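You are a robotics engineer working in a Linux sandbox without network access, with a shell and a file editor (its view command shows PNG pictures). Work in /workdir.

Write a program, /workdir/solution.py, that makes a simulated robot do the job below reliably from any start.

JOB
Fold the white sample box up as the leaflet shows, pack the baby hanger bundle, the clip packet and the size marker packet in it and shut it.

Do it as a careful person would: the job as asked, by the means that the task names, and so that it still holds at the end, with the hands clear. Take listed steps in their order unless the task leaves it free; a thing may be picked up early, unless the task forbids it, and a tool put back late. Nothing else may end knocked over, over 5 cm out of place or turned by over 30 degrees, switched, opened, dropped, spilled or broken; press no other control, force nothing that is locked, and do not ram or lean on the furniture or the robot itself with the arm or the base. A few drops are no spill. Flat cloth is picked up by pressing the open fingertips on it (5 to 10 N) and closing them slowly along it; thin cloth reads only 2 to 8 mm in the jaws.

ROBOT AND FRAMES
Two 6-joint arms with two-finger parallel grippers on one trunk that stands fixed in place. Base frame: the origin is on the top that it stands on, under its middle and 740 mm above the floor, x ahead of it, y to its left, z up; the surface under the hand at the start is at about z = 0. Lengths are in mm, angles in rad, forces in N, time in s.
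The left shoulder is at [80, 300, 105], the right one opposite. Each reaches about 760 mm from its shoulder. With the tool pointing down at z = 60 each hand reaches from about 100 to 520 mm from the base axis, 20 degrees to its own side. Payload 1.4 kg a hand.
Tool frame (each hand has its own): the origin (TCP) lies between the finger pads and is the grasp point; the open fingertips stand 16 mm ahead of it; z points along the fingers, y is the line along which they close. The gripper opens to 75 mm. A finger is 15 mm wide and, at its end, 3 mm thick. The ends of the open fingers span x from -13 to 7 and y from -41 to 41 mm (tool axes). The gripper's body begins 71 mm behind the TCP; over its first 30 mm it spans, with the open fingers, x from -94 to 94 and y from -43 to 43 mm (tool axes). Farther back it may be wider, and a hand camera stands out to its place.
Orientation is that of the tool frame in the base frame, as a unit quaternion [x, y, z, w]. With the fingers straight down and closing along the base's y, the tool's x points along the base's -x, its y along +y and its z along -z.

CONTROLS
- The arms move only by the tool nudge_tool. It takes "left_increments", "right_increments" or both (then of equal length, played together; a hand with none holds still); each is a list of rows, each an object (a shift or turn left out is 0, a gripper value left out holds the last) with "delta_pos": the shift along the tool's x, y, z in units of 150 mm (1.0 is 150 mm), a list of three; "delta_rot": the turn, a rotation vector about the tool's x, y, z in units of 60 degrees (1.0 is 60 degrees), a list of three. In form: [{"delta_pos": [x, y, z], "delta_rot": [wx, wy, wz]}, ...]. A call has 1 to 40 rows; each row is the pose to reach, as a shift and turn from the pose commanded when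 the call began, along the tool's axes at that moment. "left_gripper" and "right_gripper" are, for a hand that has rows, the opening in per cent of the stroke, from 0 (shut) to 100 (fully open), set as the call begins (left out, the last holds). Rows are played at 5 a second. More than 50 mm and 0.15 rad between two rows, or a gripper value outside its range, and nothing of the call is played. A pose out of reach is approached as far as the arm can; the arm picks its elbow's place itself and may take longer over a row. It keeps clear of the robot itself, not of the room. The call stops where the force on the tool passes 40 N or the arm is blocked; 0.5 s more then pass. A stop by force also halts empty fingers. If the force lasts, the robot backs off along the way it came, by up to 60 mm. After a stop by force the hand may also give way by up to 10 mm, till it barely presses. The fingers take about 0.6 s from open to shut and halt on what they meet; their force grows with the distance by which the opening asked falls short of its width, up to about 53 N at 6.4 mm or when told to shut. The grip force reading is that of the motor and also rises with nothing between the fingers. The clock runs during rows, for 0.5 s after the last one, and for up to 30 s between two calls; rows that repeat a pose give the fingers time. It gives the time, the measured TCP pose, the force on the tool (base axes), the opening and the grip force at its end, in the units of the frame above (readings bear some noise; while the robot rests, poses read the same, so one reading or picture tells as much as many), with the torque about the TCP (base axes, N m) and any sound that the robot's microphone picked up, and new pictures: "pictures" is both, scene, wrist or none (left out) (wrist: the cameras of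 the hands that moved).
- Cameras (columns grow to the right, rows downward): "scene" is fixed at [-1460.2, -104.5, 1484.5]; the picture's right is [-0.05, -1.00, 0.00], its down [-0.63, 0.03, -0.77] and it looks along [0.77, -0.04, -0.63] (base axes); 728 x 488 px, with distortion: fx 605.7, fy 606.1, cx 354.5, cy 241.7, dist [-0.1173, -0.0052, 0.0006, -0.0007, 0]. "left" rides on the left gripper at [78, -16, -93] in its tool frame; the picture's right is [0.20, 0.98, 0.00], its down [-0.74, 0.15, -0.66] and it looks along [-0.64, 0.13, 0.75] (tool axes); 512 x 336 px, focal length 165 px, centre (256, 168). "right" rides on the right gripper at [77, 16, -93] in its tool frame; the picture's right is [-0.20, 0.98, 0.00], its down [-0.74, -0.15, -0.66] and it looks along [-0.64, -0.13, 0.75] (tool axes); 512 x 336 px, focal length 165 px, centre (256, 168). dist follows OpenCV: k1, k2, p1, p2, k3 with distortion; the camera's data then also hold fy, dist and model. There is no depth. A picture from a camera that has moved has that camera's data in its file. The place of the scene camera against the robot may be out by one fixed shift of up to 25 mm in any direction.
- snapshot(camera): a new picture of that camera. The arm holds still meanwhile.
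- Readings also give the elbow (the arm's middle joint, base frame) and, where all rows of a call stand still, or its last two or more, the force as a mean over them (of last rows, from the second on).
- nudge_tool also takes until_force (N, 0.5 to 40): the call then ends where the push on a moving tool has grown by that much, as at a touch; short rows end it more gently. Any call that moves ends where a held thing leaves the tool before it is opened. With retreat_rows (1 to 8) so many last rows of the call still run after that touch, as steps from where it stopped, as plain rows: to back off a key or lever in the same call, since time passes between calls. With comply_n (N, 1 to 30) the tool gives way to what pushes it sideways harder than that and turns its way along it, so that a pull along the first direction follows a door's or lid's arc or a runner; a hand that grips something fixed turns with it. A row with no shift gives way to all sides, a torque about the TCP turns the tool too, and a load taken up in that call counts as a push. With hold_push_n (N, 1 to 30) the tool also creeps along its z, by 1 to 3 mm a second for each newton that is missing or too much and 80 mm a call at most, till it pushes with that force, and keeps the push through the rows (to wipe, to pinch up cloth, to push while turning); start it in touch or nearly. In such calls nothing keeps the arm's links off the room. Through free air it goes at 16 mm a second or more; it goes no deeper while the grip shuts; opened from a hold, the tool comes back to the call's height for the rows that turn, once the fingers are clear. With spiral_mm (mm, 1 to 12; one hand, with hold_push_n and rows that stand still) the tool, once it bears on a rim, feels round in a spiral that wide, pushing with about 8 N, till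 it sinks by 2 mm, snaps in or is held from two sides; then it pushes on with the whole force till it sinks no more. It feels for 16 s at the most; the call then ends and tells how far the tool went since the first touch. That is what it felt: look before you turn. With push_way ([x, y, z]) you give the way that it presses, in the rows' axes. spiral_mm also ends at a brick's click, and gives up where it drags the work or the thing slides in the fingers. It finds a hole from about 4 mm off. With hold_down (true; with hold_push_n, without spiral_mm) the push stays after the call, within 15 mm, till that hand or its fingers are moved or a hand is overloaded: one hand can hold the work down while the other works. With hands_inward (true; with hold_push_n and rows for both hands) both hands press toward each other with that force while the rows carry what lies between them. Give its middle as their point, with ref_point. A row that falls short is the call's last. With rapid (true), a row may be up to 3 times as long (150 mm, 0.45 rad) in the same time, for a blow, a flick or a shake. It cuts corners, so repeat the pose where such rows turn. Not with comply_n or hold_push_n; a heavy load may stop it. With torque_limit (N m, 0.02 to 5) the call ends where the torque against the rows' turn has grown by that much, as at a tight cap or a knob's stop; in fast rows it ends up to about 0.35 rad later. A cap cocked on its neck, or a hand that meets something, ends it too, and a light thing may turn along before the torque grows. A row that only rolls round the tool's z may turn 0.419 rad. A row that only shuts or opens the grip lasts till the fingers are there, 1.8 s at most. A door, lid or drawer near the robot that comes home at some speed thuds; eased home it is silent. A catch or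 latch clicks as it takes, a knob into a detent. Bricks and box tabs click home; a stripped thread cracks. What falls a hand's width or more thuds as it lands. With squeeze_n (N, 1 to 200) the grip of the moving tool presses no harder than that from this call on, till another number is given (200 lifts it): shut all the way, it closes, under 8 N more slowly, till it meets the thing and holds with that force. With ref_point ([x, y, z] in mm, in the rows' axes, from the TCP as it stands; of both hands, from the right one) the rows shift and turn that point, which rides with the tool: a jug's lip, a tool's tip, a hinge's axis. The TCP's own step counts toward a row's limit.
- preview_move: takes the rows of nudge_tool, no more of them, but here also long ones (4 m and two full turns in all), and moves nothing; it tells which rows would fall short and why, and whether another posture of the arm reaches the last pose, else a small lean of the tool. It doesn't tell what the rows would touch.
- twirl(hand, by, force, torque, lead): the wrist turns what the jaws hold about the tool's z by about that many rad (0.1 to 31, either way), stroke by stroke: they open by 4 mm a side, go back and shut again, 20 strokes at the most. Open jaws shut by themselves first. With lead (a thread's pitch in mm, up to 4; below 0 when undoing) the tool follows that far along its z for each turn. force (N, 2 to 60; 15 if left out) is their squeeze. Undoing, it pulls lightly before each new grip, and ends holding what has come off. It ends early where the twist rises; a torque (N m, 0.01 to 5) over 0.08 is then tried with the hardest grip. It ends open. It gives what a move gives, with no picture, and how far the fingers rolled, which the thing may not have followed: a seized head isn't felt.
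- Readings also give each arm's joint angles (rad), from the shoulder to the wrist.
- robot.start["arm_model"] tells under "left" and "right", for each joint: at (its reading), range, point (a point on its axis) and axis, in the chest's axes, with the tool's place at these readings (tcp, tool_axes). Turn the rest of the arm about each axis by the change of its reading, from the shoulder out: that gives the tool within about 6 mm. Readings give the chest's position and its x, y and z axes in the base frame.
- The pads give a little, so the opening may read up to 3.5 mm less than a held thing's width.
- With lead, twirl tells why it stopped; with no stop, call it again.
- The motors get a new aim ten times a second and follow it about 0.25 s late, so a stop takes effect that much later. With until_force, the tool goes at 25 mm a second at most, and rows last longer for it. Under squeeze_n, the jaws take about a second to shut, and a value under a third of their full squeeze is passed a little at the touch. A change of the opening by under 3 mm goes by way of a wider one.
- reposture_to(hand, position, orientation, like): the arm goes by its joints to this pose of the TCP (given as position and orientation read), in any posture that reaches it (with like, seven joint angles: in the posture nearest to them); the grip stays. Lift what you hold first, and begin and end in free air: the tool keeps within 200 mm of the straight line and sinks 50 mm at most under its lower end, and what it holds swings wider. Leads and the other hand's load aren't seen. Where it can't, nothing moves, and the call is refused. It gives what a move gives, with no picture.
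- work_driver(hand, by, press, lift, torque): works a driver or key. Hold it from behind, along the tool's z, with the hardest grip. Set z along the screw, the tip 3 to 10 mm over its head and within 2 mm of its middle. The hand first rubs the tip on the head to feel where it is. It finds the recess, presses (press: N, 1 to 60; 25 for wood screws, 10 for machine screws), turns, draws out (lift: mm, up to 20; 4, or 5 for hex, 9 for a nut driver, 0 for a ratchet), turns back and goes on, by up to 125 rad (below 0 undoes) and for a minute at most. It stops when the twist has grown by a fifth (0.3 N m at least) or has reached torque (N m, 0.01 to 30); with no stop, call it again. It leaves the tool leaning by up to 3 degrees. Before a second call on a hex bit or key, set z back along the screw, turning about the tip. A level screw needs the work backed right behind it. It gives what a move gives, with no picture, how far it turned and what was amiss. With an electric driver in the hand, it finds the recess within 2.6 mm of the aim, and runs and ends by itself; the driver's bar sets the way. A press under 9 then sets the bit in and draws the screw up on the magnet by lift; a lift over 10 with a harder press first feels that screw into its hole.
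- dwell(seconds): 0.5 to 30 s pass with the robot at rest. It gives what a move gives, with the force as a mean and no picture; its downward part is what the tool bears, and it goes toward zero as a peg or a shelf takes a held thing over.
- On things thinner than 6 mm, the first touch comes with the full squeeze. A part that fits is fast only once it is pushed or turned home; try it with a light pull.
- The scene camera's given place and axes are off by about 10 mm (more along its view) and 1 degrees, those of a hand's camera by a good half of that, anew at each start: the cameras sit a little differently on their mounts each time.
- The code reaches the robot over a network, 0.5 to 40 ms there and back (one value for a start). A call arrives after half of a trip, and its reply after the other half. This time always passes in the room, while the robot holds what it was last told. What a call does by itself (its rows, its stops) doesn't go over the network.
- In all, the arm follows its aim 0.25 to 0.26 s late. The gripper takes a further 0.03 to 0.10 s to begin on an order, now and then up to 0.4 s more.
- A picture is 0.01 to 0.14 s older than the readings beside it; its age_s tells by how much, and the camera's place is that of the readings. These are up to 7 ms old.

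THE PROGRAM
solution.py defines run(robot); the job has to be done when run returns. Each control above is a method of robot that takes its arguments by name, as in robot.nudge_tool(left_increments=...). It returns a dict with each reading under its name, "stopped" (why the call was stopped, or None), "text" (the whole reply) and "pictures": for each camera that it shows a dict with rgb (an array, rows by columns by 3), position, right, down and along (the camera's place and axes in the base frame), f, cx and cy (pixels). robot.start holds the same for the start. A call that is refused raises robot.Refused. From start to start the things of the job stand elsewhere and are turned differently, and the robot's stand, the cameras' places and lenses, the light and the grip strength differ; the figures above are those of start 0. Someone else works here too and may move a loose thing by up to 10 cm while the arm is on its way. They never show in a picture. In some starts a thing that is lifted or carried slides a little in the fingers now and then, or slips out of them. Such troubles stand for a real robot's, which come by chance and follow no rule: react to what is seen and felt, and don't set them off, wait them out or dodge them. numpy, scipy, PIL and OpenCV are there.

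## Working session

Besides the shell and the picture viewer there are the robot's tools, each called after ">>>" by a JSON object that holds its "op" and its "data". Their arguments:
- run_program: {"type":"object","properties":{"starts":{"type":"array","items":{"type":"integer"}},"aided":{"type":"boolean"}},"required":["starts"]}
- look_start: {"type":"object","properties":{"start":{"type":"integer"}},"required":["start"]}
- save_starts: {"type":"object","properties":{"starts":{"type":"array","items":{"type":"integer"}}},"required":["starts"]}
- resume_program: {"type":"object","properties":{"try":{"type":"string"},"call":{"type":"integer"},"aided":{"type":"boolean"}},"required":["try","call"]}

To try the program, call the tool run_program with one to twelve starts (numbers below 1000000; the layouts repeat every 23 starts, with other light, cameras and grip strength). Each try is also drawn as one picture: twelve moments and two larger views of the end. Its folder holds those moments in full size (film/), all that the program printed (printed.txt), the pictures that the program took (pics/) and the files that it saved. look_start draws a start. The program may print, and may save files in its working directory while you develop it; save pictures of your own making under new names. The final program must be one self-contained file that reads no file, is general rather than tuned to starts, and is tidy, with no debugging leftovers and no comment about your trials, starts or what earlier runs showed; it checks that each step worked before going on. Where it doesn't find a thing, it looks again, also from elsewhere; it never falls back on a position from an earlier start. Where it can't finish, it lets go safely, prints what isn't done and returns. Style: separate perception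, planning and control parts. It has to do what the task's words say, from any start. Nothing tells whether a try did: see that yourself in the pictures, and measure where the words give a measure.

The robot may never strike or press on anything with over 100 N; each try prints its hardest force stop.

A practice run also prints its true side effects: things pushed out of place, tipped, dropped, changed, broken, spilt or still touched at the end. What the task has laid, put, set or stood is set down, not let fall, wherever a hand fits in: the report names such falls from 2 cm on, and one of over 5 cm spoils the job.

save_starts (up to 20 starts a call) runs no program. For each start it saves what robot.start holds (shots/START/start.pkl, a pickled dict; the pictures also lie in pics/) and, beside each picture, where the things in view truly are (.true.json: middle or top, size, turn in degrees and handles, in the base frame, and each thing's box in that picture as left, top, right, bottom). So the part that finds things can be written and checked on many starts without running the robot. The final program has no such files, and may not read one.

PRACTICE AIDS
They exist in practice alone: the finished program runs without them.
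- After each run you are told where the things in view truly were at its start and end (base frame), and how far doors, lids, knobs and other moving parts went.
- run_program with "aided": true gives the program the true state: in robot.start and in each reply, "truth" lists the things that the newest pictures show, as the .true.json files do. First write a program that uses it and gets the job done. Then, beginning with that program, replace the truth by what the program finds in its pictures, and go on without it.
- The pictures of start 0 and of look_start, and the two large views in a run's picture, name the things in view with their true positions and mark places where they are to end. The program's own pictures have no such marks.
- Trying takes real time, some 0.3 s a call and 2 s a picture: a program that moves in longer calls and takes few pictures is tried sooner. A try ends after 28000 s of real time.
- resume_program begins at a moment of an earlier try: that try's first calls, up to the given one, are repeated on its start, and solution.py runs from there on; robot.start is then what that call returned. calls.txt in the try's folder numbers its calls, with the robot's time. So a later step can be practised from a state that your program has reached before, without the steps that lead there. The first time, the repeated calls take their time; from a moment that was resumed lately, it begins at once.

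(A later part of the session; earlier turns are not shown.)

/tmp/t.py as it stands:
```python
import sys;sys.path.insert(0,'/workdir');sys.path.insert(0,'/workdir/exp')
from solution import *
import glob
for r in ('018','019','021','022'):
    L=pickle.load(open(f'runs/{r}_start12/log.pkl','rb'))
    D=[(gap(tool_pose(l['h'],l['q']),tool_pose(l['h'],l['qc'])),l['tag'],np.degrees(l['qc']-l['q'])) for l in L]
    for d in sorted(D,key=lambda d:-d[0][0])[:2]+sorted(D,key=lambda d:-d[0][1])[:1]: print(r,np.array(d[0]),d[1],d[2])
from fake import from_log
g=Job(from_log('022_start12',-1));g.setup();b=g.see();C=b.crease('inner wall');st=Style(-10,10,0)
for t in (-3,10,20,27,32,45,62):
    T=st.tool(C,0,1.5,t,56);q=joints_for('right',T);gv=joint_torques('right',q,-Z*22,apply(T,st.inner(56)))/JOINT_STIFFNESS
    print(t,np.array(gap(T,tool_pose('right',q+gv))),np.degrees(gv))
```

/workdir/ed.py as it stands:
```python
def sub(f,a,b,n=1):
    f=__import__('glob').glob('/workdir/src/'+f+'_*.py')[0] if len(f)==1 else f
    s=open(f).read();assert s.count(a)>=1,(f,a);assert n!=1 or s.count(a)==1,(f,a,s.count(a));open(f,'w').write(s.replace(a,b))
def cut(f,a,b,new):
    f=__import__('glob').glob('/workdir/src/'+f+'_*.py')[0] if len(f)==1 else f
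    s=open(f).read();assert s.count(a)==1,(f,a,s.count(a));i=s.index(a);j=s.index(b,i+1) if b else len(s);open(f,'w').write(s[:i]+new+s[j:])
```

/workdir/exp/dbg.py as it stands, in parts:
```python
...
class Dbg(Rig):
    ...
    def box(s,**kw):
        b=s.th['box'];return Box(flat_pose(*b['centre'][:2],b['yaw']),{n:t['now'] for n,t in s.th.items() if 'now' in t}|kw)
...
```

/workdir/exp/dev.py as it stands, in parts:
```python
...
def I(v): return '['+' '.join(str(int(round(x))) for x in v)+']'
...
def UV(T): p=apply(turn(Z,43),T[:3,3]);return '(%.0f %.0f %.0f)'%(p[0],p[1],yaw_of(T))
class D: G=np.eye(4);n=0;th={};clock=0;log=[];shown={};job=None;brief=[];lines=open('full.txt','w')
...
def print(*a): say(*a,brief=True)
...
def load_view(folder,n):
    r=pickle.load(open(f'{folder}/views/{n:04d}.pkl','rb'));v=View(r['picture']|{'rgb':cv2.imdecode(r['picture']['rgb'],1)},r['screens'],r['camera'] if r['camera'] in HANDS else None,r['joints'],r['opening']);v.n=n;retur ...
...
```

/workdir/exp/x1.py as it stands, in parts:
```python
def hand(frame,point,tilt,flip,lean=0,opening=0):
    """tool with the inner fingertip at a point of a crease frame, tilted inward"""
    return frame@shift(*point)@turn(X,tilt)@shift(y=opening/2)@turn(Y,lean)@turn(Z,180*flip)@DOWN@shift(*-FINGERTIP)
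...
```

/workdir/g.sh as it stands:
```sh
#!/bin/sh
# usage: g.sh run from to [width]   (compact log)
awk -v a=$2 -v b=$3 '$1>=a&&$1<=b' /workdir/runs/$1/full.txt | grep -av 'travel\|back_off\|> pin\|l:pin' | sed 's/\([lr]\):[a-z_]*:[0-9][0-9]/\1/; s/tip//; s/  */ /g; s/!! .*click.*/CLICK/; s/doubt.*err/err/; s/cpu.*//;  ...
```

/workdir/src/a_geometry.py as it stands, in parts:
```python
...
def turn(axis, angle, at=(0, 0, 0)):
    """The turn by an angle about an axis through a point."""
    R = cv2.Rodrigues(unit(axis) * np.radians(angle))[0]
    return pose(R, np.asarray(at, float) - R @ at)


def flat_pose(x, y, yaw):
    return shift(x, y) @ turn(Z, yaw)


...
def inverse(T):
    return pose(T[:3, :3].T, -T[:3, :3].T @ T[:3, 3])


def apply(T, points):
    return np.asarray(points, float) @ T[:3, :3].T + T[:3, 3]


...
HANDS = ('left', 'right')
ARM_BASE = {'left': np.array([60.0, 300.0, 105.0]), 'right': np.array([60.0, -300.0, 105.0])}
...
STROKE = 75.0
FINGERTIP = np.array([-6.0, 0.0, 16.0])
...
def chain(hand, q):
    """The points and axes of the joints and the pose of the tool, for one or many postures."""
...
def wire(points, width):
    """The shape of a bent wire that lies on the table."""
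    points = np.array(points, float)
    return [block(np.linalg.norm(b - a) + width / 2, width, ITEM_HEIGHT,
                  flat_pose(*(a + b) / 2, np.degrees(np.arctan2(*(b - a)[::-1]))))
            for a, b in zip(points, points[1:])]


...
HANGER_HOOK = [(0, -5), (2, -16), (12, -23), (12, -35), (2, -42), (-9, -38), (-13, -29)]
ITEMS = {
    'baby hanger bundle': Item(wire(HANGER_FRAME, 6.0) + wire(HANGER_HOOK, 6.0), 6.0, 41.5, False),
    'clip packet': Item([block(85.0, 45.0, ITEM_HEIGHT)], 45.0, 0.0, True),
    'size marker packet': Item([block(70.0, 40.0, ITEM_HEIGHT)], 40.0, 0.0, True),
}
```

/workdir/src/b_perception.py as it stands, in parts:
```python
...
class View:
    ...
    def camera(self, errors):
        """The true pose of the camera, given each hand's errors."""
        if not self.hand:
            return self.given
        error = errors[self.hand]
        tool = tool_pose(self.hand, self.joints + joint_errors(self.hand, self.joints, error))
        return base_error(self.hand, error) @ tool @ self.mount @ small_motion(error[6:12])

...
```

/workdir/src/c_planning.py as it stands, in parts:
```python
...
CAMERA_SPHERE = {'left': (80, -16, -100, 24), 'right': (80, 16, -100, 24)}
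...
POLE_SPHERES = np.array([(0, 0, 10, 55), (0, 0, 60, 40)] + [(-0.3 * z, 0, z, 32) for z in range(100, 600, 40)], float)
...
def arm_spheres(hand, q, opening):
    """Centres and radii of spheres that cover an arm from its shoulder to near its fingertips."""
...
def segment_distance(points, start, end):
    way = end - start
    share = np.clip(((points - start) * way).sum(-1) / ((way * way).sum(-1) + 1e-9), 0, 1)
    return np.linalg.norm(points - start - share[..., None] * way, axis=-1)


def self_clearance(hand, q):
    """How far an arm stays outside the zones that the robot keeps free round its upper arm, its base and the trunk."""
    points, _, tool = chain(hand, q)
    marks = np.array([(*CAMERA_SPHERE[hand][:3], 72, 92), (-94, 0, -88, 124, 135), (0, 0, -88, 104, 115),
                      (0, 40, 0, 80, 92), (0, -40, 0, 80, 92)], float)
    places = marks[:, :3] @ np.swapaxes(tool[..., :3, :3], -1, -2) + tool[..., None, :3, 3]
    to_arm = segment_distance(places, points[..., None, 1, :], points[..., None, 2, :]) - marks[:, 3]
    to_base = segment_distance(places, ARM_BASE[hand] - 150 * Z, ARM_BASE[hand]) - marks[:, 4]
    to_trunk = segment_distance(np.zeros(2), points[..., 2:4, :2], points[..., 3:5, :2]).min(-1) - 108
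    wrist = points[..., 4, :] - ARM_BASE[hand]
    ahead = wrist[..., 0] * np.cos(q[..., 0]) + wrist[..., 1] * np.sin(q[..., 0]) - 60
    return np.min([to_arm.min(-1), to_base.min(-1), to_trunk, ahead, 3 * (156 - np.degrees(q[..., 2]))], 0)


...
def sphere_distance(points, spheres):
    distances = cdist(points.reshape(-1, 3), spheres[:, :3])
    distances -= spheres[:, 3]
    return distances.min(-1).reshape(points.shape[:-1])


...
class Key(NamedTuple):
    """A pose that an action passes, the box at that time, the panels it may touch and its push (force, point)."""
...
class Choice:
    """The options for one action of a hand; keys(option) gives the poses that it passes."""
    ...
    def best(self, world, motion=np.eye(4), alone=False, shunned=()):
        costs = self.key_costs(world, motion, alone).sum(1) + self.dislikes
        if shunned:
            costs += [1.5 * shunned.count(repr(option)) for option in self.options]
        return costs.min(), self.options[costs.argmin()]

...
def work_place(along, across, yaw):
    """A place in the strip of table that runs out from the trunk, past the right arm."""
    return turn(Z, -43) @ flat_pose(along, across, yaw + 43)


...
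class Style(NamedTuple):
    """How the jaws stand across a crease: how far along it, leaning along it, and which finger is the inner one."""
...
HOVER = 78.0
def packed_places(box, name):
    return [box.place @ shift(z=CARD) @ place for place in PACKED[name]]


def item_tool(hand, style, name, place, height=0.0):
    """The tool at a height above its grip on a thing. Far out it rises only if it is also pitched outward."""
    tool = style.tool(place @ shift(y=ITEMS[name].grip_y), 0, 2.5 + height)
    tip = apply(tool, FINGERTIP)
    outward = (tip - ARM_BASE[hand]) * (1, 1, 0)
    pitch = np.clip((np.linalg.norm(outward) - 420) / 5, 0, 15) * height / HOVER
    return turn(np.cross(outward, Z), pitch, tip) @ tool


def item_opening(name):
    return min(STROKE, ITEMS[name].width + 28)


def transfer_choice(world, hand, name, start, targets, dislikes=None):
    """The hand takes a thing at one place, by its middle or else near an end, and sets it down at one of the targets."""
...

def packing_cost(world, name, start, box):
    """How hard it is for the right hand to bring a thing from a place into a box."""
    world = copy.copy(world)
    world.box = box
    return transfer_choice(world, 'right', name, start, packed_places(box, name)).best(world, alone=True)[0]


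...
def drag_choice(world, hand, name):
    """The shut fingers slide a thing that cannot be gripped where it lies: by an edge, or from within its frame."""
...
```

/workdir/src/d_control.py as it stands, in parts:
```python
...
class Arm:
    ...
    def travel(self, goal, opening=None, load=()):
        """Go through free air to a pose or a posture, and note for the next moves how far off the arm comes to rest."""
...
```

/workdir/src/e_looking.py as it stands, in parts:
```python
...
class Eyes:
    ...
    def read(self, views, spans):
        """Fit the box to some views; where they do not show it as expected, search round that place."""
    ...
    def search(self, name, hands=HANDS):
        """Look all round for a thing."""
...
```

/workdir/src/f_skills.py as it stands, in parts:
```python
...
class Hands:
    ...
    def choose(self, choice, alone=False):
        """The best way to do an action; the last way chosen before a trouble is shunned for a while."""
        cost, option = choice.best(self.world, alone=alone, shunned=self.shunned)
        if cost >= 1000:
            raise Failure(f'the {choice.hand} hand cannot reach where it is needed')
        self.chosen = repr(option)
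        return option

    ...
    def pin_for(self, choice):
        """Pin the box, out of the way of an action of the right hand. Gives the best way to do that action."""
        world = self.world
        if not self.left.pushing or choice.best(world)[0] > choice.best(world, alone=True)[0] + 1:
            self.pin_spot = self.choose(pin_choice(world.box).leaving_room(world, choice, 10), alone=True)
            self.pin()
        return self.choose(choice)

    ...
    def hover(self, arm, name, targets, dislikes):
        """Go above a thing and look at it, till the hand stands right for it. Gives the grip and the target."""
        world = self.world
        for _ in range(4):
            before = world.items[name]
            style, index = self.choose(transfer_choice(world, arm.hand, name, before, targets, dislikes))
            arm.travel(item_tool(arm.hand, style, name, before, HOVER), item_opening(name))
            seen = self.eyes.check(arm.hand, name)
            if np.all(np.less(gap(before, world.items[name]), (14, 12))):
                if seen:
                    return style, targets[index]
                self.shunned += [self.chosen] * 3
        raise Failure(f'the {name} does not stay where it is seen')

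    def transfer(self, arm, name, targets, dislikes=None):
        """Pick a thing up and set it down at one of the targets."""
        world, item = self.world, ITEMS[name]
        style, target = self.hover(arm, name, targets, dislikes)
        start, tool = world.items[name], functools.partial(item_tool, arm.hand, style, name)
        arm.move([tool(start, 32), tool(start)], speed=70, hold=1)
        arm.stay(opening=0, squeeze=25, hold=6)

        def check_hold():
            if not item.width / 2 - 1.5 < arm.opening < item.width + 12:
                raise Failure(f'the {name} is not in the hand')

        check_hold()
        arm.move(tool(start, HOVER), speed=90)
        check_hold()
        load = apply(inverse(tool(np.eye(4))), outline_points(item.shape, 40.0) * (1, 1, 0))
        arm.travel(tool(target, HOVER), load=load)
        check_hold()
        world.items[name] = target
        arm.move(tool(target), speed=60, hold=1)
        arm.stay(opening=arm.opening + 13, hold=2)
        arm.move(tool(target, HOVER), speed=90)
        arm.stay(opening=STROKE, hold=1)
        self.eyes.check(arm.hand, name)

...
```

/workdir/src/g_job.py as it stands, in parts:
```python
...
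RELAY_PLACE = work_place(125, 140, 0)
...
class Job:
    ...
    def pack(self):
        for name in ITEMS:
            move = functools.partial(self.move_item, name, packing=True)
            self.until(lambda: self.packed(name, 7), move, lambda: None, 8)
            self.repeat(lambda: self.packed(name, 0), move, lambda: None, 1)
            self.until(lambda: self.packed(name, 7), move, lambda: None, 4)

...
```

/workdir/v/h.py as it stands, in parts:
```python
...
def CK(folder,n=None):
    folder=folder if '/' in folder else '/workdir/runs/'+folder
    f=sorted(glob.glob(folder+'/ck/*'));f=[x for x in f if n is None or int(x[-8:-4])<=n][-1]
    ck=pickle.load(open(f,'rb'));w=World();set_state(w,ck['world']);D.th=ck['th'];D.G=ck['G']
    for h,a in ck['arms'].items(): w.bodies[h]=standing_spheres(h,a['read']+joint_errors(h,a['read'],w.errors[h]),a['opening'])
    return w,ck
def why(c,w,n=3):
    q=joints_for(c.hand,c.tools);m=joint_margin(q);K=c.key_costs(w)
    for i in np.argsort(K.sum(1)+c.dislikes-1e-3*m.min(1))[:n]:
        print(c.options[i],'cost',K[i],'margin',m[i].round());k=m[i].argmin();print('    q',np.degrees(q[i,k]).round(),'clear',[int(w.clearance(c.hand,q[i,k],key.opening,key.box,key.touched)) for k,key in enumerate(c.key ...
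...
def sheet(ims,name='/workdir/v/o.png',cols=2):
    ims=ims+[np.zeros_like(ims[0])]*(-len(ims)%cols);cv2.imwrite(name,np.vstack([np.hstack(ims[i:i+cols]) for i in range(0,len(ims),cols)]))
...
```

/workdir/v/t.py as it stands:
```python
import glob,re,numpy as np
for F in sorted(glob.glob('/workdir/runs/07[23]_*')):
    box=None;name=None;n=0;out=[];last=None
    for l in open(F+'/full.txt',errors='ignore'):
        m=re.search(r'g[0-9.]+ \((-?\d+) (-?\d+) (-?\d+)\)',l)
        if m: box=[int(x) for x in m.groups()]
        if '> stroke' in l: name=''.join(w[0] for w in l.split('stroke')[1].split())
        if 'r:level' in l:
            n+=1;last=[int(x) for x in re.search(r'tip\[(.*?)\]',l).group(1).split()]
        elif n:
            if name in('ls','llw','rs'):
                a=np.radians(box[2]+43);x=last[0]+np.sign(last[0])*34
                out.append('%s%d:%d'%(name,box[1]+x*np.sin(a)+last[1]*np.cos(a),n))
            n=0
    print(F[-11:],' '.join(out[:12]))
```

```bash
cd /workdir && cat v/h.py - > v/t.py <<'E'
for n in (920,927,934,941,948,955,962):
    w,ck=CK('073_start90',n)
    q=ck['arms']['left']['read']
    c,r=arm_spheres('left',q,0)
    d=sphere_distance(c,POLE_SPHERES)-r
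    pts,_,tool=chain('left',q)
    print(ck['n'],np.degrees(q).round(),'self',self_clearance('left',q).round(),'pole',d.min().round(),d.argmin(),c[d.argmin()],'tcp',tool[:3,3],'r',np.hypot(*tool[:2,3]).round(),'wrist',pts[4],np.hypot(*pts[4][:2]).round(), 'cam',apply(tool,CAMERA_SPHERE['left'][:3]),'palm',apply(tool,(-94,0,-88)))
w,ck=CK('073_start90',915)
name='baby hanger bundle'
print(UV(w.items[name]),w.items[name][:3,3],{k:UV(v) for k,v in w.items.items()},UV(w.leaflet),UV(w.box.place))
print(ITEMS[name].grip_y, apply(w.items[name],ITEMS[name].grip_y*Y))
print('pack',packing_cost(w,name,w.items[name],w.box))
why(transfer_choice(w,'right',name,w.items[name],packed_places(w.box,name)),w)
why(transfer_choice(w,'left',name,w.items[name],[RELAY_PLACE@turn(Z,a) for a in range(0,360,30)]),w)
for h in HANDS:
    print(h,drag_choice(w,h,name).best(w))
E
OPENBLAS_NUM_THREADS=1 python3 v/t.py; grep -a "hanger" runs/073_start90/full.txt | head -8 | cut -c1-150; sed -n '680,760p' runs/073_start79/full.txt | grep -a "choice\|> \|==" | grep -av back_off| cut -c1-120; grep -a -A6 "== 9" runs/073_start79/full.txt | cut -c1-150
```

```text
920 [-57. -30. 137.  69.  -6. -59.] self 8.0 pole 111.0 38 [ 10.8 153.4 188.4] tcp [ 84.8 160.3  82.9] r 181.0 wrist [138.8 178.9 244.7] 226.0 cam [ 10.8 153.4 188.4] palm [183.4 171.6 164.9]
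927 [-87. -31. 137.  66.   1.  49.] self 15.0 pole 98.0 41 [ 70.9  89.1 260. ] tcp [105.2 161.8  83.3] r 193.0 wrist [ 67.6 154.3 250.6] 168.0 cam [148.5 242.6 174.2] palm [ 34.8 109.4 177.5]
934 [-59. -36. 139.  69.  -2. -62.] self 4.0 pole 113.0 38 [  5.2 158.5 183.5] tcp [ 88.3 165.   85. ] r 187.0 wrist [126.2 191.8 250.2] 230.0 cam [  5.2 158.5 183.5] palm [178.3 183.8 175.1]
941 [-56. -34. 139.  65.  -4. -64.] self 20.0 pole 103.0 38 [ 16.5 143.  181.6] tcp [ 96.2 152.   80.5] r 180.0 wrist [136.4 187.8 243.5] 232.0 cam [ 16.5 143.  181.6] palm [186.9 180.9 167.2]
948 [-56. -34. 140.  66.  -5. -64.] self 19.0 pole 103.0 38 [ 14.4 143.4 182.7] tcp [ 92.7 152.   80.5] r 178.0 wrist [135.3 187.3 242.9] 231.0 cam [ 14.4 143.4 182.7] palm [184.8 180.1 166. ]
955 [-86. -31. 137.  66.   1.  49.] self 16.0 pole 102.0 41 [ 75.3  89.1 259.3] tcp [107.3 162.   82.3] r 194.0 wrist [ 70.6 154.2 249.7] 170.0 cam [149.9 243.5 172.8] palm [ 38.1 108.8 176.9]
962 [-59. -36. 138.  68.  -2. -60.] self 7.0 pole 115.0 38 [  4.  160.6 183.2] tcp [ 88.2 162.5  85.4] r 185.0 wrist [125.7 188.6 250.8] 227.0 cam [  4.  160.6 183.2] palm [178.1 177.6 176.3]
(-34 184 38) [101.2 157.8   0. ] {'baby hanger bundle': '(-34 184 38)', 'clip packet': '(12 411 57)', 'size marker packet': '(133 234 30)'} (439 299 -46) (605 -55 28)
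41.5 [ 75.7 190.6   0. ]
pack 61.6089181858596
(Style(along=-54, lean=-12, flip=0), 0) cost [34.3 38.6  0.   0.8] margin [24. 27. 25. 43.]
    q [ 93.  33.  69.  64. -10.  55.] clear [-28, -39, 51, 1] own [-66. -66. 135. 108.]
(Style(along=-54, lean=-25, flip=0), 0) cost [40.2 34.   0.   0.9] margin [36. 39. 32. 47.]
    q [-32.  -3. 114.  56.  21. -57.] clear [-6, 6, 48, 1] own [-91. -90. 125.  84.]
(Style(along=0, lean=-25, flip=0), 0) cost [30.4 42.3  0.   5.8] margin [48. 37. 36. 53.]
    q [-23.   3. 109.  52.  19. -48.] clear [-23, -52, 56, -4] own [-61. -59. 142. 102.]
(Style(along=-54, lean=0, flip=1), 3) cost [0.  5.3 0.  0. ] margin [15. 31. 13. 30.]
    q [-77.  25.  80.  75.   0.  13.] clear [22, 9, 102, 29] own [18. -8. 17. 17.]
(Style(along=-54, lean=0, flip=1), 4) cost [0.  5.3 0.1 0. ] margin [15. 31. 11. 27.]
    q [-70.  31.  72.  77.   0. -10.] clear [22, 9, 81, 29] own [18. -8. 50. 50.]
(Style(along=-54, lean=0, flip=1), 5) cost [0.  5.3 0.1 0. ] margin [15. 31. 10. 27.]
    q [-63.  32.  71.  78.   0. -33.] clear [22, 9, 69, 29] own [18. -8. 82. 82.]
left (np.float64(4.377440931073082), (np.float64(1.8701515614819795), array([ 88.4, 174.2,   8. ]), array([ 36.9, -47.3,  -0. ]), 5, 95))
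right (np.float64(78.47408885932762), (np.float64(0.34034156446905367), array([ 88.4, 174.2,   8. ]), array([58.5, 13.4, -0. ]), 5, -95))
74    spot baby hanger bundle True (-34 184 38) err(2.9 1.5 -0.5)
915  > drag left baby hanger bundle
918    check baby hanger bundle (-35 182 39) err(0.5 2.0 0.4)
922  > drag left baby hanger bundle
925    check baby hanger bundle (-34 181 38) err(-0.2 1.1 -0.5)
929  > drag left baby hanger bundle
932    check baby hanger bundle (-35 182 38) err(0.1 2.3 -0.5)
936  > drag left baby hanger bundle
793  > stroke tuck
793    choice 3.8 Style(along=28, lean=-15, flip=0)
810  > stroke tuck
810    choice 5.0 Style(along=28, lean=-15, flip=0)
827  > stroke tuck
827    choice 6.3 Style(along=28, lean=-15, flip=0)
844  > stroke tuck
844    choice 7.2 Style(along=0, lean=0, flip=0)
763 == 9 fold the tuck t1329
763  > slide (588 -83 30)
763  > rest left
764   r:travel:2114 tip[-112 -1 87] e[0 0 2]1d F[1 9 -4] g35.8 
767   r:take_wall:2599 tip[-110 1 32] e[1 3 -3]1d F[0 -3 2] g35.8 
768   r:pinch:2346 tip[-114 0 32] e[1 1 -3]0d F[0 -1 1] g2.0 (702 -65 52)
769   r:slide:2608 tip[-113 -1 34] e[0 -2 -1]1d F[1 -4 1] g2.0 (590 -82 30)
```

```bash
cd /workdir && for d in runs/*_start21 runs/*_start44 runs/*_start67; do [ -f $d/full.txt ] && echo $d && awk '/== 11/{f=1} /== 12/{f=0} f' $d/full.txt | grep -a "hanger\|choice\|!!\|again" | head -14 | cut -c1-170; done; grep -n -B1 -A10 "^class Item" src/a_geometry.py; grep -n -A8 "^ITEMS\|^HANGER" src/a_geometry.py; grep -n "ARM_BASE =" -A1 src/a_geometry.py; grep -ac "meet the robot" runs/0[67]*/full.txt | grep -v ":0"
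```

```text
runs/071_start44
899  > transfer left baby hanger bundle  
899    choice 13.6 (Style(along=0, lean=12, flip=0), 22)
902    check baby hanger bundle (-36 180 39) err(-1.8 1.6 0.5)
903   !! left hand out of reach, approached as far as the arm can: row 2 (row 2: the arm would meet the robot's body; short by 6.0 mm and 0.0 rad)
904 trying again, as a move fell short
906  > transfer left baby hanger bundle  
906    choice 14.7 (Style(along=0, lean=0, flip=1), 7)
909    check baby hanger bundle (-34 180 39) err(-1.4 -0.4 0.5)
910   !! left hand out of reach, approached as far as the arm can: row 2 (row 2: the arm would meet the robot's body; short by 6.0 mm and 0.0 rad)
911 trying again, as a move fell short
913  > transfer left baby hanger bundle  
913    choice 14.5 (Style(along=0, lean=0, flip=1), 9)
916    check baby hanger bundle (-34 180 39) err(-1.4 -0.4 0.5)
917   !! left hand out of reach, approached as far as the arm can: row 3 (row 3: the arm would meet the robot's body; short by 16.0 mm and 0.017 rad)
397-
398:class Item(NamedTuple):
399-    """A thing to pack. The jaws close along its y, on a part of the given width whose middle is at grip_y."""
400-    shape: list
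401-    width: float
402-    grip_y: float
403-    solid: bool
404-
405-
406-LEAFLET = make_leaflet()
407-HANGER_FRAME = [(0, -5), (80, 23), (87, 32), (82, 41.5), (-82, 41.5), (-87, 32), (-80, 23), (0, -5)]
408-HANGER_HOOK = [(0, -5), (2, -16), (12, -23), (12, -35), (2, -42), (-9, -38), (-13, -29)]
407:HANGER_FRAME = [(0, -5), (80, 23), (87, 32), (82, 41.5), (-82, 41.5), (-87, 32), (-80, 23), (0, -5)]
408:HANGER_HOOK = [(0, -5), (2, -16), (12, -23), (12, -35), (2, -42), (-9, -38), (-13, -29)]
409:ITEMS = {
410-    'baby hanger bundle': Item(wire(HANGER_FRAME, 6.0) + wire(HANGER_HOOK, 6.0), 6.0, 41.5, False),
411-    'clip packet': Item([block(85.0, 45.0, ITEM_HEIGHT)], 45.0, 0.0, True),
412-    'size marker packet': Item([block(70.0, 40.0, ITEM_HEIGHT)], 40.0, 0.0, True),
413-}
114:ARM_BASE = {'left': np.array([60.0, 300.0, 105.0]), 'right': np.array([60.0, -300.0, 105.0])}
115-LINKS = np.array([[0, 0, 0], [20, 0, 0], [0, 0, 264], [-60, 0, 245], [0, 0, 74.3], [0, 0, 0]])
runs/068_start13/full.txt:7
runs/070_start4/full.txt:1
runs/071_start23/full.txt:2
runs/071_start33/full.txt:10
runs/071_start40/full.txt:2
runs/071_start44/full.txt:8
runs/072_start60/full.txt:2
runs/073_start79/full.txt:8
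runs/073_start90/full.txt:8
```

```bash
cd /workdir && cat v/h.py - > v/t.py <<'E'
import re
for d in ('071_start23','071_start33','071_start40','071_start44','072_start60','073_start79','073_start90'):
    last=-9
    for l in open(f'/workdir/runs/{d}/full.txt',errors='ignore'):
        if 'meet the robot' not in l: continue
        n=int(l.split()[0]);hand=l.split()[2]
        if n-last<3: continue
        last=n
        f=[x for x in sorted(glob.glob(f'/workdir/runs/{d}/ck/*')) if int(x[-8:-4])>=n][0]
        ck=pickle.load(open(f,'rb'));q=ck['arms'][hand]['read'];op=ck['arms'][hand]['opening']
        points,_,tool=chain(hand,q)
        marks=np.array([CAMERA_SPHERE[hand][:3],(-94,0,-88),(0,0,-88),(0,40,0),(0,-40,0),(0,0,0),(94,0,-88)],float)
        P=apply(tool,marks)
        ta=segment_distance(P,points[1],points[2]);tb=segment_distance(P,ARM_BASE[hand]-150*Z,ARM_BASE[hand])
        print(d[:3],d[9:],n,hand[0],I(np.degrees(q)),'g%.0f'%op,'arm',I(ta),'base',I(tb),'tcp',I(tool[:3,3]),re.search(r'short by (\S+)',l).group(1))
E
OPENBLAS_NUM_THREADS=1 python3 v/t.py
```

```text
071 23 713 r [32 -10 138 40 7 2] g46 arm [98 267 174 218 213 212 86] base [117 287 194 223 214 215 103] tcp [229 -168 21] 4.0
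071 23 748 r [32 -10 138 40 0 1] g12 arm [96 267 174 216 215 212 85] base [115 287 194 217 216 213 102] tcp [239 -185 17] 4.0
071 33 741 r [30 -14 140 35 15 2] g40 arm [100 265 175 225 220 219 91] base [119 285 195 233 222 224 107] tcp [228 -151 28] 5.0
071 33 757 r [30 -15 141 35 15 3] g40 arm [100 265 174 225 219 218 90] base [118 284 194 234 221 224 106] tcp [227 -151 30] 6.0
071 33 773 r [31 -14 140 36 15 3] g44 arm [100 265 174 224 218 218 90] base [118 284 194 233 221 224 106] tcp [226 -150 30] 5.0
071 33 789 r [30 -14 140 35 16 3] g45 arm [100 265 174 225 219 218 91] base [119 285 194 234 221 224 107] tcp [226 -149 30] 4.0
071 33 833 r [30 -14 141 36 8 0] g2 arm [96 264 173 221 220 217 88] base [114 283 193 226 221 220 103] tcp [239 -172 22] 7.0
071 40 780 r [39 -14 140 35 0 0] g19 arm [99 267 176 224 224 220 92] base [118 287 196 228 228 225 107] tcp [234 -158 24] 1.0
071 44 903 l [-40 -37 143 75 -11 -76] g34 arm [178 115 116 82 147 112 175] base [189 133 131 89 162 124 185] tcp [88 179 80] 6.0
071 44 910 l [-94 -30 137 71 0 47] g34 arm [102 176 119 144 75 108 118] base [120 194 136 160 90 124 130] tcp [86 179 80] 6.0
071 44 917 l [-94 -30 137 71 1 49] g34 arm [106 175 121 148 77 111 123] base [123 193 137 164 92 127 134] tcp [90 177 81] 16.0
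071 44 924 l [-104 -20 134 73 8 37] g34 arm [94 184 125 145 76 109 110] base [125 204 144 160 91 124 133] tcp [81 178 81] 6.0
071 44 931 l [-94 -31 137 71 1 48] g34 arm [103 175 119 145 75 108 119] base [120 193 136 161 90 124 131] tcp [87 179 81] 5.0
071 44 938 l [-78 -38 139 71 -11 63] g34 arm [112 166 113 143 73 106 126] base [122 182 130 161 88 124 135] tcp [93 181 81] 6.0
071 44 945 l [-79 -39 139 71 -10 62] g34 arm [110 165 112 142 71 105 124] base [120 181 128 160 87 122 133] tcp [93 182 83] 7.0
071 44 952 l [-94 -30 137 71 0 47] g34 arm [101 175 118 143 74 107 117] base [118 193 135 160 89 123 129] tcp [85 179 79] 4.0
072 60 867 l [-80 47 63 72 -39 106] g7 arm [355 282 321 396 347 370 379] base [482 459 473 516 437 476 500] tcp [71 -176 27] 10.0
072 60 877 r [83 -25 147 60 14 -94] g34 arm [159 141 130 120 186 151 179] base [174 158 150 107 186 146 193] tcp [80 -155 22] 3.0
073 79 785 r [31 -15 141 35 14 3] g45 arm [99 263 172 224 218 217 89] base [117 283 192 232 220 223 105] tcp [225 -150 29] 6.0
073 79 801 r [32 -14 140 36 11 3] g47 arm [100 265 174 224 218 217 90] base [119 285 194 232 221 223 106] tcp [228 -154 27] 4.0
073 79 819 r [33 -14 139 36 8 3] g46 arm [102 267 176 226 220 219 92] base [121 287 196 233 223 225 108] tcp [234 -158 27] 5.0
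073 79 835 r [31 -13 139 36 7 2] g49 arm [102 269 178 225 222 220 92] base [121 289 198 232 225 225 109] tcp [240 -165 26] 7.0
073 90 919 l [-57 -30 137 69 -6 -59] g0 arm [162 169 132 88 164 126 151] base [176 188 149 103 181 142 163] tcp [85 160 83] 7.0
073 90 926 l [-87 -31 137 66 1 49] g0 arm [112 187 131 164 95 128 128] base [126 205 148 182 111 145 139] tcp [105 162 83] 13.0
073 90 933 l [-59 -36 139 69 -2 -62] g0 arm [160 162 126 84 159 121 150] base [171 180 142 99 177 138 159] tcp [88 165 85] 5.0
073 90 940 l [-56 -34 139 65 -4 -64] g0 arm [168 167 133 100 174 136 159] base [180 185 150 113 192 152 169] tcp [96 152 81] 11.0
073 90 947 l [-56 -34 140 66 -5 -64] g0 arm [169 165 133 99 173 135 160] base [181 184 150 112 191 152 170] tcp [93 152 81] 9.0
073 90 954 l [-86 -31 137 66 1 49] g0 arm [112 187 131 165 96 129 128] base [126 205 148 182 112 146 139] tcp [107 162 82] 16.0
073 90 961 l [-59 -36 138 68 -2 -60] g0 arm [158 167 127 87 161 123 147] base [169 184 143 102 179 140 157] tcp [88 162 85] 7.0
073 90 968 l [-56 -34 140 66 -4 -65] g0 arm [168 165 132 98 172 134 159] base [180 183 149 111 190 151 169] tcp [95 154 80] 10.0
```

```bash
cd /workdir && cat v/h.py - > v/t.py <<'E'
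import re
out=set()
for f in sorted(glob.glob('/workdir/runs/0[67]*/full.txt')):
    L=open(f,errors='ignore').read().split('\n');hand=None
    for i,l in enumerate(L):
        m=re.search(r'> (transfer|drag) (left|right) (\w+)',l)
        if m: kind,hand=m.group(1),m.group(2);pos=None
        m=re.search(r'choice \S+ \(Style\(along=(-?\d+)',l)
        if m: along=int(m.group(1))
        m=re.search(r'check (\w+ \w+ ?\w*) \((-?\d+) (-?\d+) (-?\d+)\)',l)
        if m and hand and kind=='transfer' and ':transfer' in L[i+1] and 'trying' not in L[i+2]:
            name=m.group(1).strip();T=work_place(*map(int,m.groups()[1:]));p=apply(T,(along,ITEMS[name].grip_y,0))
            if p[0]<170: out.add((hand[0],int(round(p[0],-1)),int(round(p[1],-1)),int(round(np.linalg.norm((p-ARM_BASE[hand])[:2]),-1)),int(f.split('start')[1].split('/')[0])%23))
print(sorted(out))
v=load_view('/workdir/runs/073_start90',918);v2=[load_view('/workdir/runs/073_start90',n) for n in (925,)]
sheet([v.rgb[...,::-1].copy()]+[x.rgb[...,::-1].copy() for x in v2])
E
OPENBLAS_NUM_THREADS=1 python3 v/t.py
```

```text
[('l', 120, 120, 190, 19), ('l', 130, 120, 190, 9), ('l', 150, 90, 220, 20), ('l', 150, 100, 220, 20), ('l', 160, 80, 240, 10), ('r', 80, -150, 150, 14), ('r', 100, 0, 300, 10), ('r', 110, -30, 280, 7), ('r', 110, 60, 360, 9), ('r', 120, 100, 400, 13), ('r', 130, -10, 290, 14), ('r', 130, -10, 300, 17), ('r', 130, 0, 310, 4), ('r', 130, 50, 360, 6), ('r', 130, 90, 400, 0), ('r', 130, 110, 420, 1), ('r', 140, -50, 260, 22), ('r', 140, -20, 290, 2), ('r', 140, 40, 350, 0), ('r', 140, 140, 450, 7), ('r', 150, -30, 280, 9), ('r', 150, -20, 300, 2), ('r', 150, 0, 310, 14), ('r', 150, 0, 320, 20), ('r', 150, 10, 320, 6), ('r', 150, 60, 370, 11), ('r', 160, -60, 270, 6), ('r', 160, -50, 270, 6), ('r',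 160, -30, 280, 22), ('r', 160, -30, 290, 10), ('r', 160, 20, 340, 1), ('r', 170, 10, 330, 19), ('r', 170, 140, 450, 9), ('r', 170, 140, 450, 17)]
```

View /workdir/v/o.png

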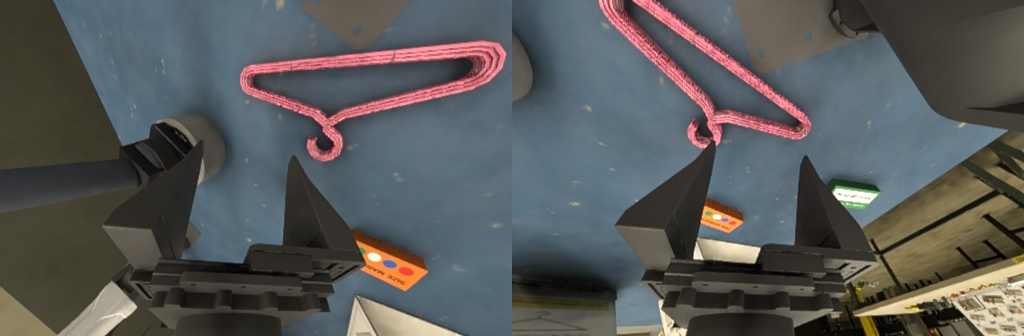

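```bash
cd /workdir && grep -n "grip_y\|\.width\|\.solid\|item_opening\|item_tool" src/*.py exp/fake.py | cut -c1-150; grep -n "^def \|^    def \|^class " src/b_perception.py | sed -n 1,16p; grep -n -A4 "^def beyond" src/a_geometry.py; cat v/h.py - > v/t.py <<'E'
w,ck=CK('073_start90',927)
def back(n,px,z):
    v=load_view('/workdir/runs/073_start90',n);C=v.camera(w.errors);pic=D.pic
    d=C[:3,:3]@np.array([(px[0]-pic['cx'])/pic['f'],(px[1]-pic['cy'])/pic['f'],1]);return C[:3,3]+d*(z-C[2,3])/d[2]
for z in (0,10,20):
    print(z,back(918,(357,52),z),back(918,(405,2),z),back(918,(305,2),z),'|',back(925,(750-512,68),z),back(925,(733-512,3),z),back(925,(850-512,38),z))
T=inverse(w.items['baby hanger bundle'])
print([I(apply(T,back(918,p,14))) for p in ((307,147),(341,146),(324,161),(327,122),(312,138))])
E
OPENBLAS_NUM_THREADS=1 python3 v/t.py
```

```text
src/a_geometry.py:399:    """A thing to pack. The jaws close along its y, on a part of the given width whose middle is at grip_y."""
src/a_geometry.py:402:    grip_y: float
src/b_perception.py:135:    if ITEMS[name].solid:
src/b_perception.py:234:    place, score = search_place([sight], ITEMS[name].shape, guess, reach, 90 if ITEMS[name].solid else 180,
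src/c_planning.py:877:def item_tool(hand, style, name, place, height=0.0):
src/c_planning.py:879:    tool = style.tool(place @ shift(y=ITEMS[name].grip_y), 0, 2.5 + height)
src/c_planning.py:886:def item_opening(name):
src/c_planning.py:887:    return min(STROKE, ITEMS[name].width + 28)
src/c_planning.py:893:    width, end = ITEMS[name].width, round(0.6 * outline_points(ITEMS[name].shape)[:, 0].max())
src/c_planning.py:897:        Key(item_tool(hand, option[0], name, place, height), opening, world.box)
src/c_planning.py:898:        for place, opening in ((start, item_opening(name)), (targets[option[1]], width + 10))
src/c_planning.py:922:        grips, base = (points[middles] + apply(turn(Z, yaw), ITEMS[name].grip_y * Y))[:, :2], ARM_BASE['right'][:2]
src/c_planning.py:939:    drags = [(apply(start, (side * (half + 12) if item.solid else item.grip_y / 2 * Y) + 8 * Z),
src/f_skills.py:435:            arm.travel(item_tool(arm.hand, style, name, before, HOVER), item_opening(name))
src/f_skills.py:447:        start, tool = world.items[name], functools.partial(item_tool, arm.hand, style, name)
src/f_skills.py:452:            if not item.width / 2 - 1.5 < arm.opening < item.width + 12:
15:def sample(image, pixels):
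20:class View:
23:    def __init__(self, picture, screens, hand=None, joints=None, opening=0.0):
38:    def hide_gripper(self, opening):
46:    def imagined(self, joints, screens):
52:    def camera(self, errors):
60:    def error_screws(self, camera):
65:    def slopes(self, camera, points, normals):
72:    def project(self, camera, points):
80:    def rays(self, camera, pixels):
87:    def usable(self, pixels, depth, border=6):
92:    def screened(self, camera, rays):
98:    def open_mask(self, camera, hidden_by=(), step=4):
108:    def tints(self):
119:def card_evidence(view):
128:def item_mask(view, name):
249:def beyond(outside):
250-    """Signed distance from a block, given how far outside a point is along each of its axes."""
251-    return np.linalg.norm(np.maximum(outside, 0), axis=-1) + np.minimum(outside.max(-1), 0)
252-
253-
0 [ 78.4 201.    0. ] [ 80.4 235.    0. ] [ 19.8 203.1   0. ] | [ 76.9 197.5   0. ] [ 35.6 199.6   0. ] [ 80.6 284.8   0. ]
10 [ 79.2 200.   10. ] [ 81.1 232.2  10. ] [ 23.9 202.   10. ] | [ 75.4 197.8  10. ] [ 36.6 199.8  10. ] [ 78.8 279.8  10. ]
20 [ 80. 199.  20.] [ 81.8 229.3  20. ] [ 28. 201.  20.] | [ 73.8 198.1  20. ] [ 37.5 200.   20. ] [ 77.1 274.9  20. ]
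['[-16 -30 14]', '[14 -25 14]', '[2 -43 14]', '[-1 -5 14]', '[-12 -21 14]']
```

```bash
cd /workdir && cat > v/e.py <<'E'
import sys;sys.path.insert(0,'/workdir')
from ed import *
sub('a','''class Item(NamedTuple):
    """A thing to pack. The jaws close along its y, on a part of the given width whose middle is at grip_y."""
    shape: list
    width: float
    grip_y: float
    solid: bool
''','''class Grip(NamedTuple):
    """Where on a thing the jaws close, on what width, and how much worse that is than its best grip."""
    x: float
    y: float
    yaw: float
    width: float
    dislike: float


class Item(NamedTuple):
    """A thing to pack; its best grip comes first."""
    shape: list
    grips: list
    solid: bool


def grips_along(end, y, width):
    """A thing is taken by its middle, or else near an end."""
    return [Grip(x, y, 0, width, 3 * bool(x)) for x in (0, -end, end)]
''')
sub('a','''wire(HANGER_HOOK, 6.0), 6.0, 41.5, False),''','''wire(HANGER_HOOK, 6.0),
                               grips_along(54, 41.5, 6) + [Grip(-1, -28, 90, 29, 4)], False),''')
sub('a','ITEM_HEIGHT)], 45.0, 0.0, True)','ITEM_HEIGHT)], grips_along(26, 0, 45), True)')
sub('a','ITEM_HEIGHT)], 40.0, 0.0, True)','ITEM_HEIGHT)], grips_along(21, 0, 40), True)')
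sub('c','''round its upper arm, its base and the trunk."""''','''round its upper arm, its base, the base
    plates and the trunk."""''')
sub('c','''    return np.min([to_arm.min(-1), to_base.min(-1), to_trunk, ahead,''','''    x, y, z = np.moveaxis(tool[..., :3, 3], -1, 0)
    to_plate = np.max([x - 80, np.abs(np.abs(y) - 300) - 100, z - 24], 0) - 48
    return np.min([to_arm.min(-1), to_base.min(-1), to_plate, to_trunk, ahead,''')
cut('c','def item_tool(','    tip = apply(tool, FINGERTIP)\n    outward','''def item_tool(hand, grip, style, place, height=0.0):
    """The tool at a height above its grip on a thing. Far out it rises only if it is also pitched outward."""
    tool = style.tool(place @ flat_pose(*grip[:3]), 0, 2.5 + height)
''')
cut('c','def item_opening(','def packing_cost(','''def item_opening(grip):
    return min(STROKE, grip.width + 28)


def transfer_choice(world, hand, name, start, targets, dislikes=None):
    """The hand takes a thing at one place and sets it down at one of the targets."""
    def keys(option):
        grip, style, index = option
        return [Key(item_tool(hand, grip, style, place, height), opening, world.box)
                for place, opening in ((start, item_opening(grip)), (targets[index], grip.width + 10))
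                for height in (HOVER, 0)]

    def dislike(option):
        grip, style, index = option
        return grip.dislike + style.dislike() + (0 if dislikes is None else dislikes[index])

    stances = [Style(0, -lean if flip else lean, flip) for lean in (-38, -25, -12, 0, 12, 25) for flip in (0, 1)]
    return Choice(hand, itertools.product(ITEMS[name].grips, stances, range(len(targets))), keys, dislike)


''')
sub('c','ITEMS[name].grip_y * Y','ITEMS[name].grips[0].y * Y')
sub('c','item.grip_y / 2 * Y','item.grips[0].y / 2 * Y')
sub('f','''            style, index = self.choose(transfer_choice(world, arm.hand, name, before, targets, dislikes))
            arm.travel(item_tool(arm.hand, style, name, before, HOVER), item_opening(name))''','''            grip, style, index = self.choose(transfer_choice(world, arm.hand, name, before, targets, dislikes))
            arm.travel(item_tool(arm.hand, grip, style, before, HOVER), item_opening(grip))''')
sub('f','return style, targets[index]','return grip, style, targets[index]')
sub('f','Gives the grip and the target.','Gives grip, style and target.')
sub('f','''        world, item = self.world, ITEMS[name]
        style, target = self.hover(arm, name, targets, dislikes)
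        start, tool = world.items[name], functools.partial(item_tool, arm.hand, style, name)''','''        world = self.world
        grip, style, target = self.hover(arm, name, targets, dislikes)
        start, tool = world.items[name], functools.partial(item_tool, arm.hand, grip, style)''')
sub('f','item.width / 2 - 1.5 < arm.opening < item.width + 12','grip.width / 2 - 1.5 < arm.opening < grip.width + 12')
E
python3 v/e.py; cat ed.py; grep -n -A8 "^def item_tool" src/c_planning.py; ./g.sh 073_start76 1 2000 150 | awk '/== 6/{f=1} f' | head -75
```

```text
def sub(f,a,b,n=1):
    f=__import__('glob').glob('/workdir/src/'+f+'_*.py')[0] if len(f)==1 else f
    s=open(f).read();assert s.count(a)>=1,(f,a);assert n!=1 or s.count(a)==1,(f,a,s.count(a));open(f,'w').write(s.replace(a,b))
def cut(f,a,b,new):
    f=__import__('glob').glob('/workdir/src/'+f+'_*.py')[0] if len(f)==1 else f
    s=open(f).read();assert s.count(a)==1,(f,a,s.count(a));i=s.index(a);j=s.index(b,i+1) if b else len(s);open(f,'w').write(s[:i]+new+s[j:])
880:def item_tool(hand, grip, style, place, height=0.0):
881-    """The tool at a height above its grip on a thing. Far out it rises only if it is also pitched outward."""
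882-    tool = style.tool(place @ flat_pose(*grip[:3]), 0, 2.5 + height)
883-    tip = apply(tool, FINGERTIP)
884-    outward = (tip - ARM_BASE[hand]) * (1, 1, 0)
885-    pitch = np.clip((np.linalg.norm(outward) - 420) / 5, 0, 15) * height / HOVER
886-    return turn(np.cross(outward, Z), pitch, tip) @ tool
887-
888-
390 == 6 roll the inner wall over t675
390 > roll_inner_wall
390 choice 0.3 S(0, 0, 0)
392 !! right hand out of reach, approached as far as the arm can: row 1 (row 1: joint 4 at its end (1 is at the shoulder); short by 6.0 mm and 0.0 rad
394 !! right hand out of reach, approached as far as the arm can: row 1 (row 1: joint 4 at its end (1 is at the shoulder); short by 5.0 mm and 0.0 rad
394 trying again, as the right hand does not get to where it is sent
396 read [396] agree 0.94/134 err(0.4 -4.0 -0.2) wt1+7 iw66-3 
399 read [396, 399] agree 0.92/255 err(1.5 -2.7 -0.2) fw42-3 wt1+7 
399 > roll_inner_wall
399 choice 0.7 ((85, 240), 35)
400 l70 [83 268 41] e[-4 -7 -4]0d F[-1 0 -2] g0.2 
411 trying again, as a hand is stopped again and again
413 read [413] agree 0.88/127 err(0.5 -0.9 -0.2) fw42-4 wt1+7 
416 read [413, 416] agree 0.87/268 err(0.5 -0.9 -0.3) wt1+7 iw66-5 
416 > roll_inner_wall
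416 choice 2.4 ((85, 240), 35)
417 choice 0.7 S(0, 10, 1)
417 trying again, as the right hand cannot reach where it is needed
419 read [419] agree 0.86/139 err(-0.0 -1.8 -0.5) wt1+7 iw66-7 
422 read [419, 422] agree 0.86/284 err(-0.1 -0.8 -0.2) wt1+7 iw66-6 lfe82-3 
422 > roll_inner_wall
422 choice 1.0 S(0, 10, 0)
426 trying again, as the right hand does not get to where it is sent
428 read [428] agree 0.91/102 err(1.1 -7.2 -0.2) wt1+7 iw66-7 ls80-5 lfe82-3 lbe-12-4 
431 read [428, 431] agree 0.84/229 err(1.4 -4.1 -0.0) wt1+7 iw66-3 ls80-3 lbe-12+4 rfe83+3 
431 > roll_inner_wall
431 choice 2.6 ((85, 240), 35)
432 choice 2.2 S(0, 0, 0)
432 trying again, as the right hand cannot reach where it is needed
434 read [434] agree 0.86/122 err(1.4 -2.0 -0.2) fw42-5 wt1+7 
437 read [434, 437] agree 0.86/271 err(1.1 -0.7 -0.1) wt1+7 iw66-5 
437 > roll_inner_wall
437 choice 2.2 S(0, 10, 1)
437 trying again, as the right hand cannot reach where it is needed
439 read [439] agree 0.89/146 err(0.1 -1.8 -0.5) wt1+7 iw66-6 
442 read [439, 442] agree 0.83/263 err(1.0 -0.1 -0.3) wt1+7 iw66-5 
442 FAIL step 6 Failure('6 tries did not do it') [('lock_front', 2957), ('until', 2849)]
442 Traceback (most recent call last):
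442 sim 754 real 942 
```

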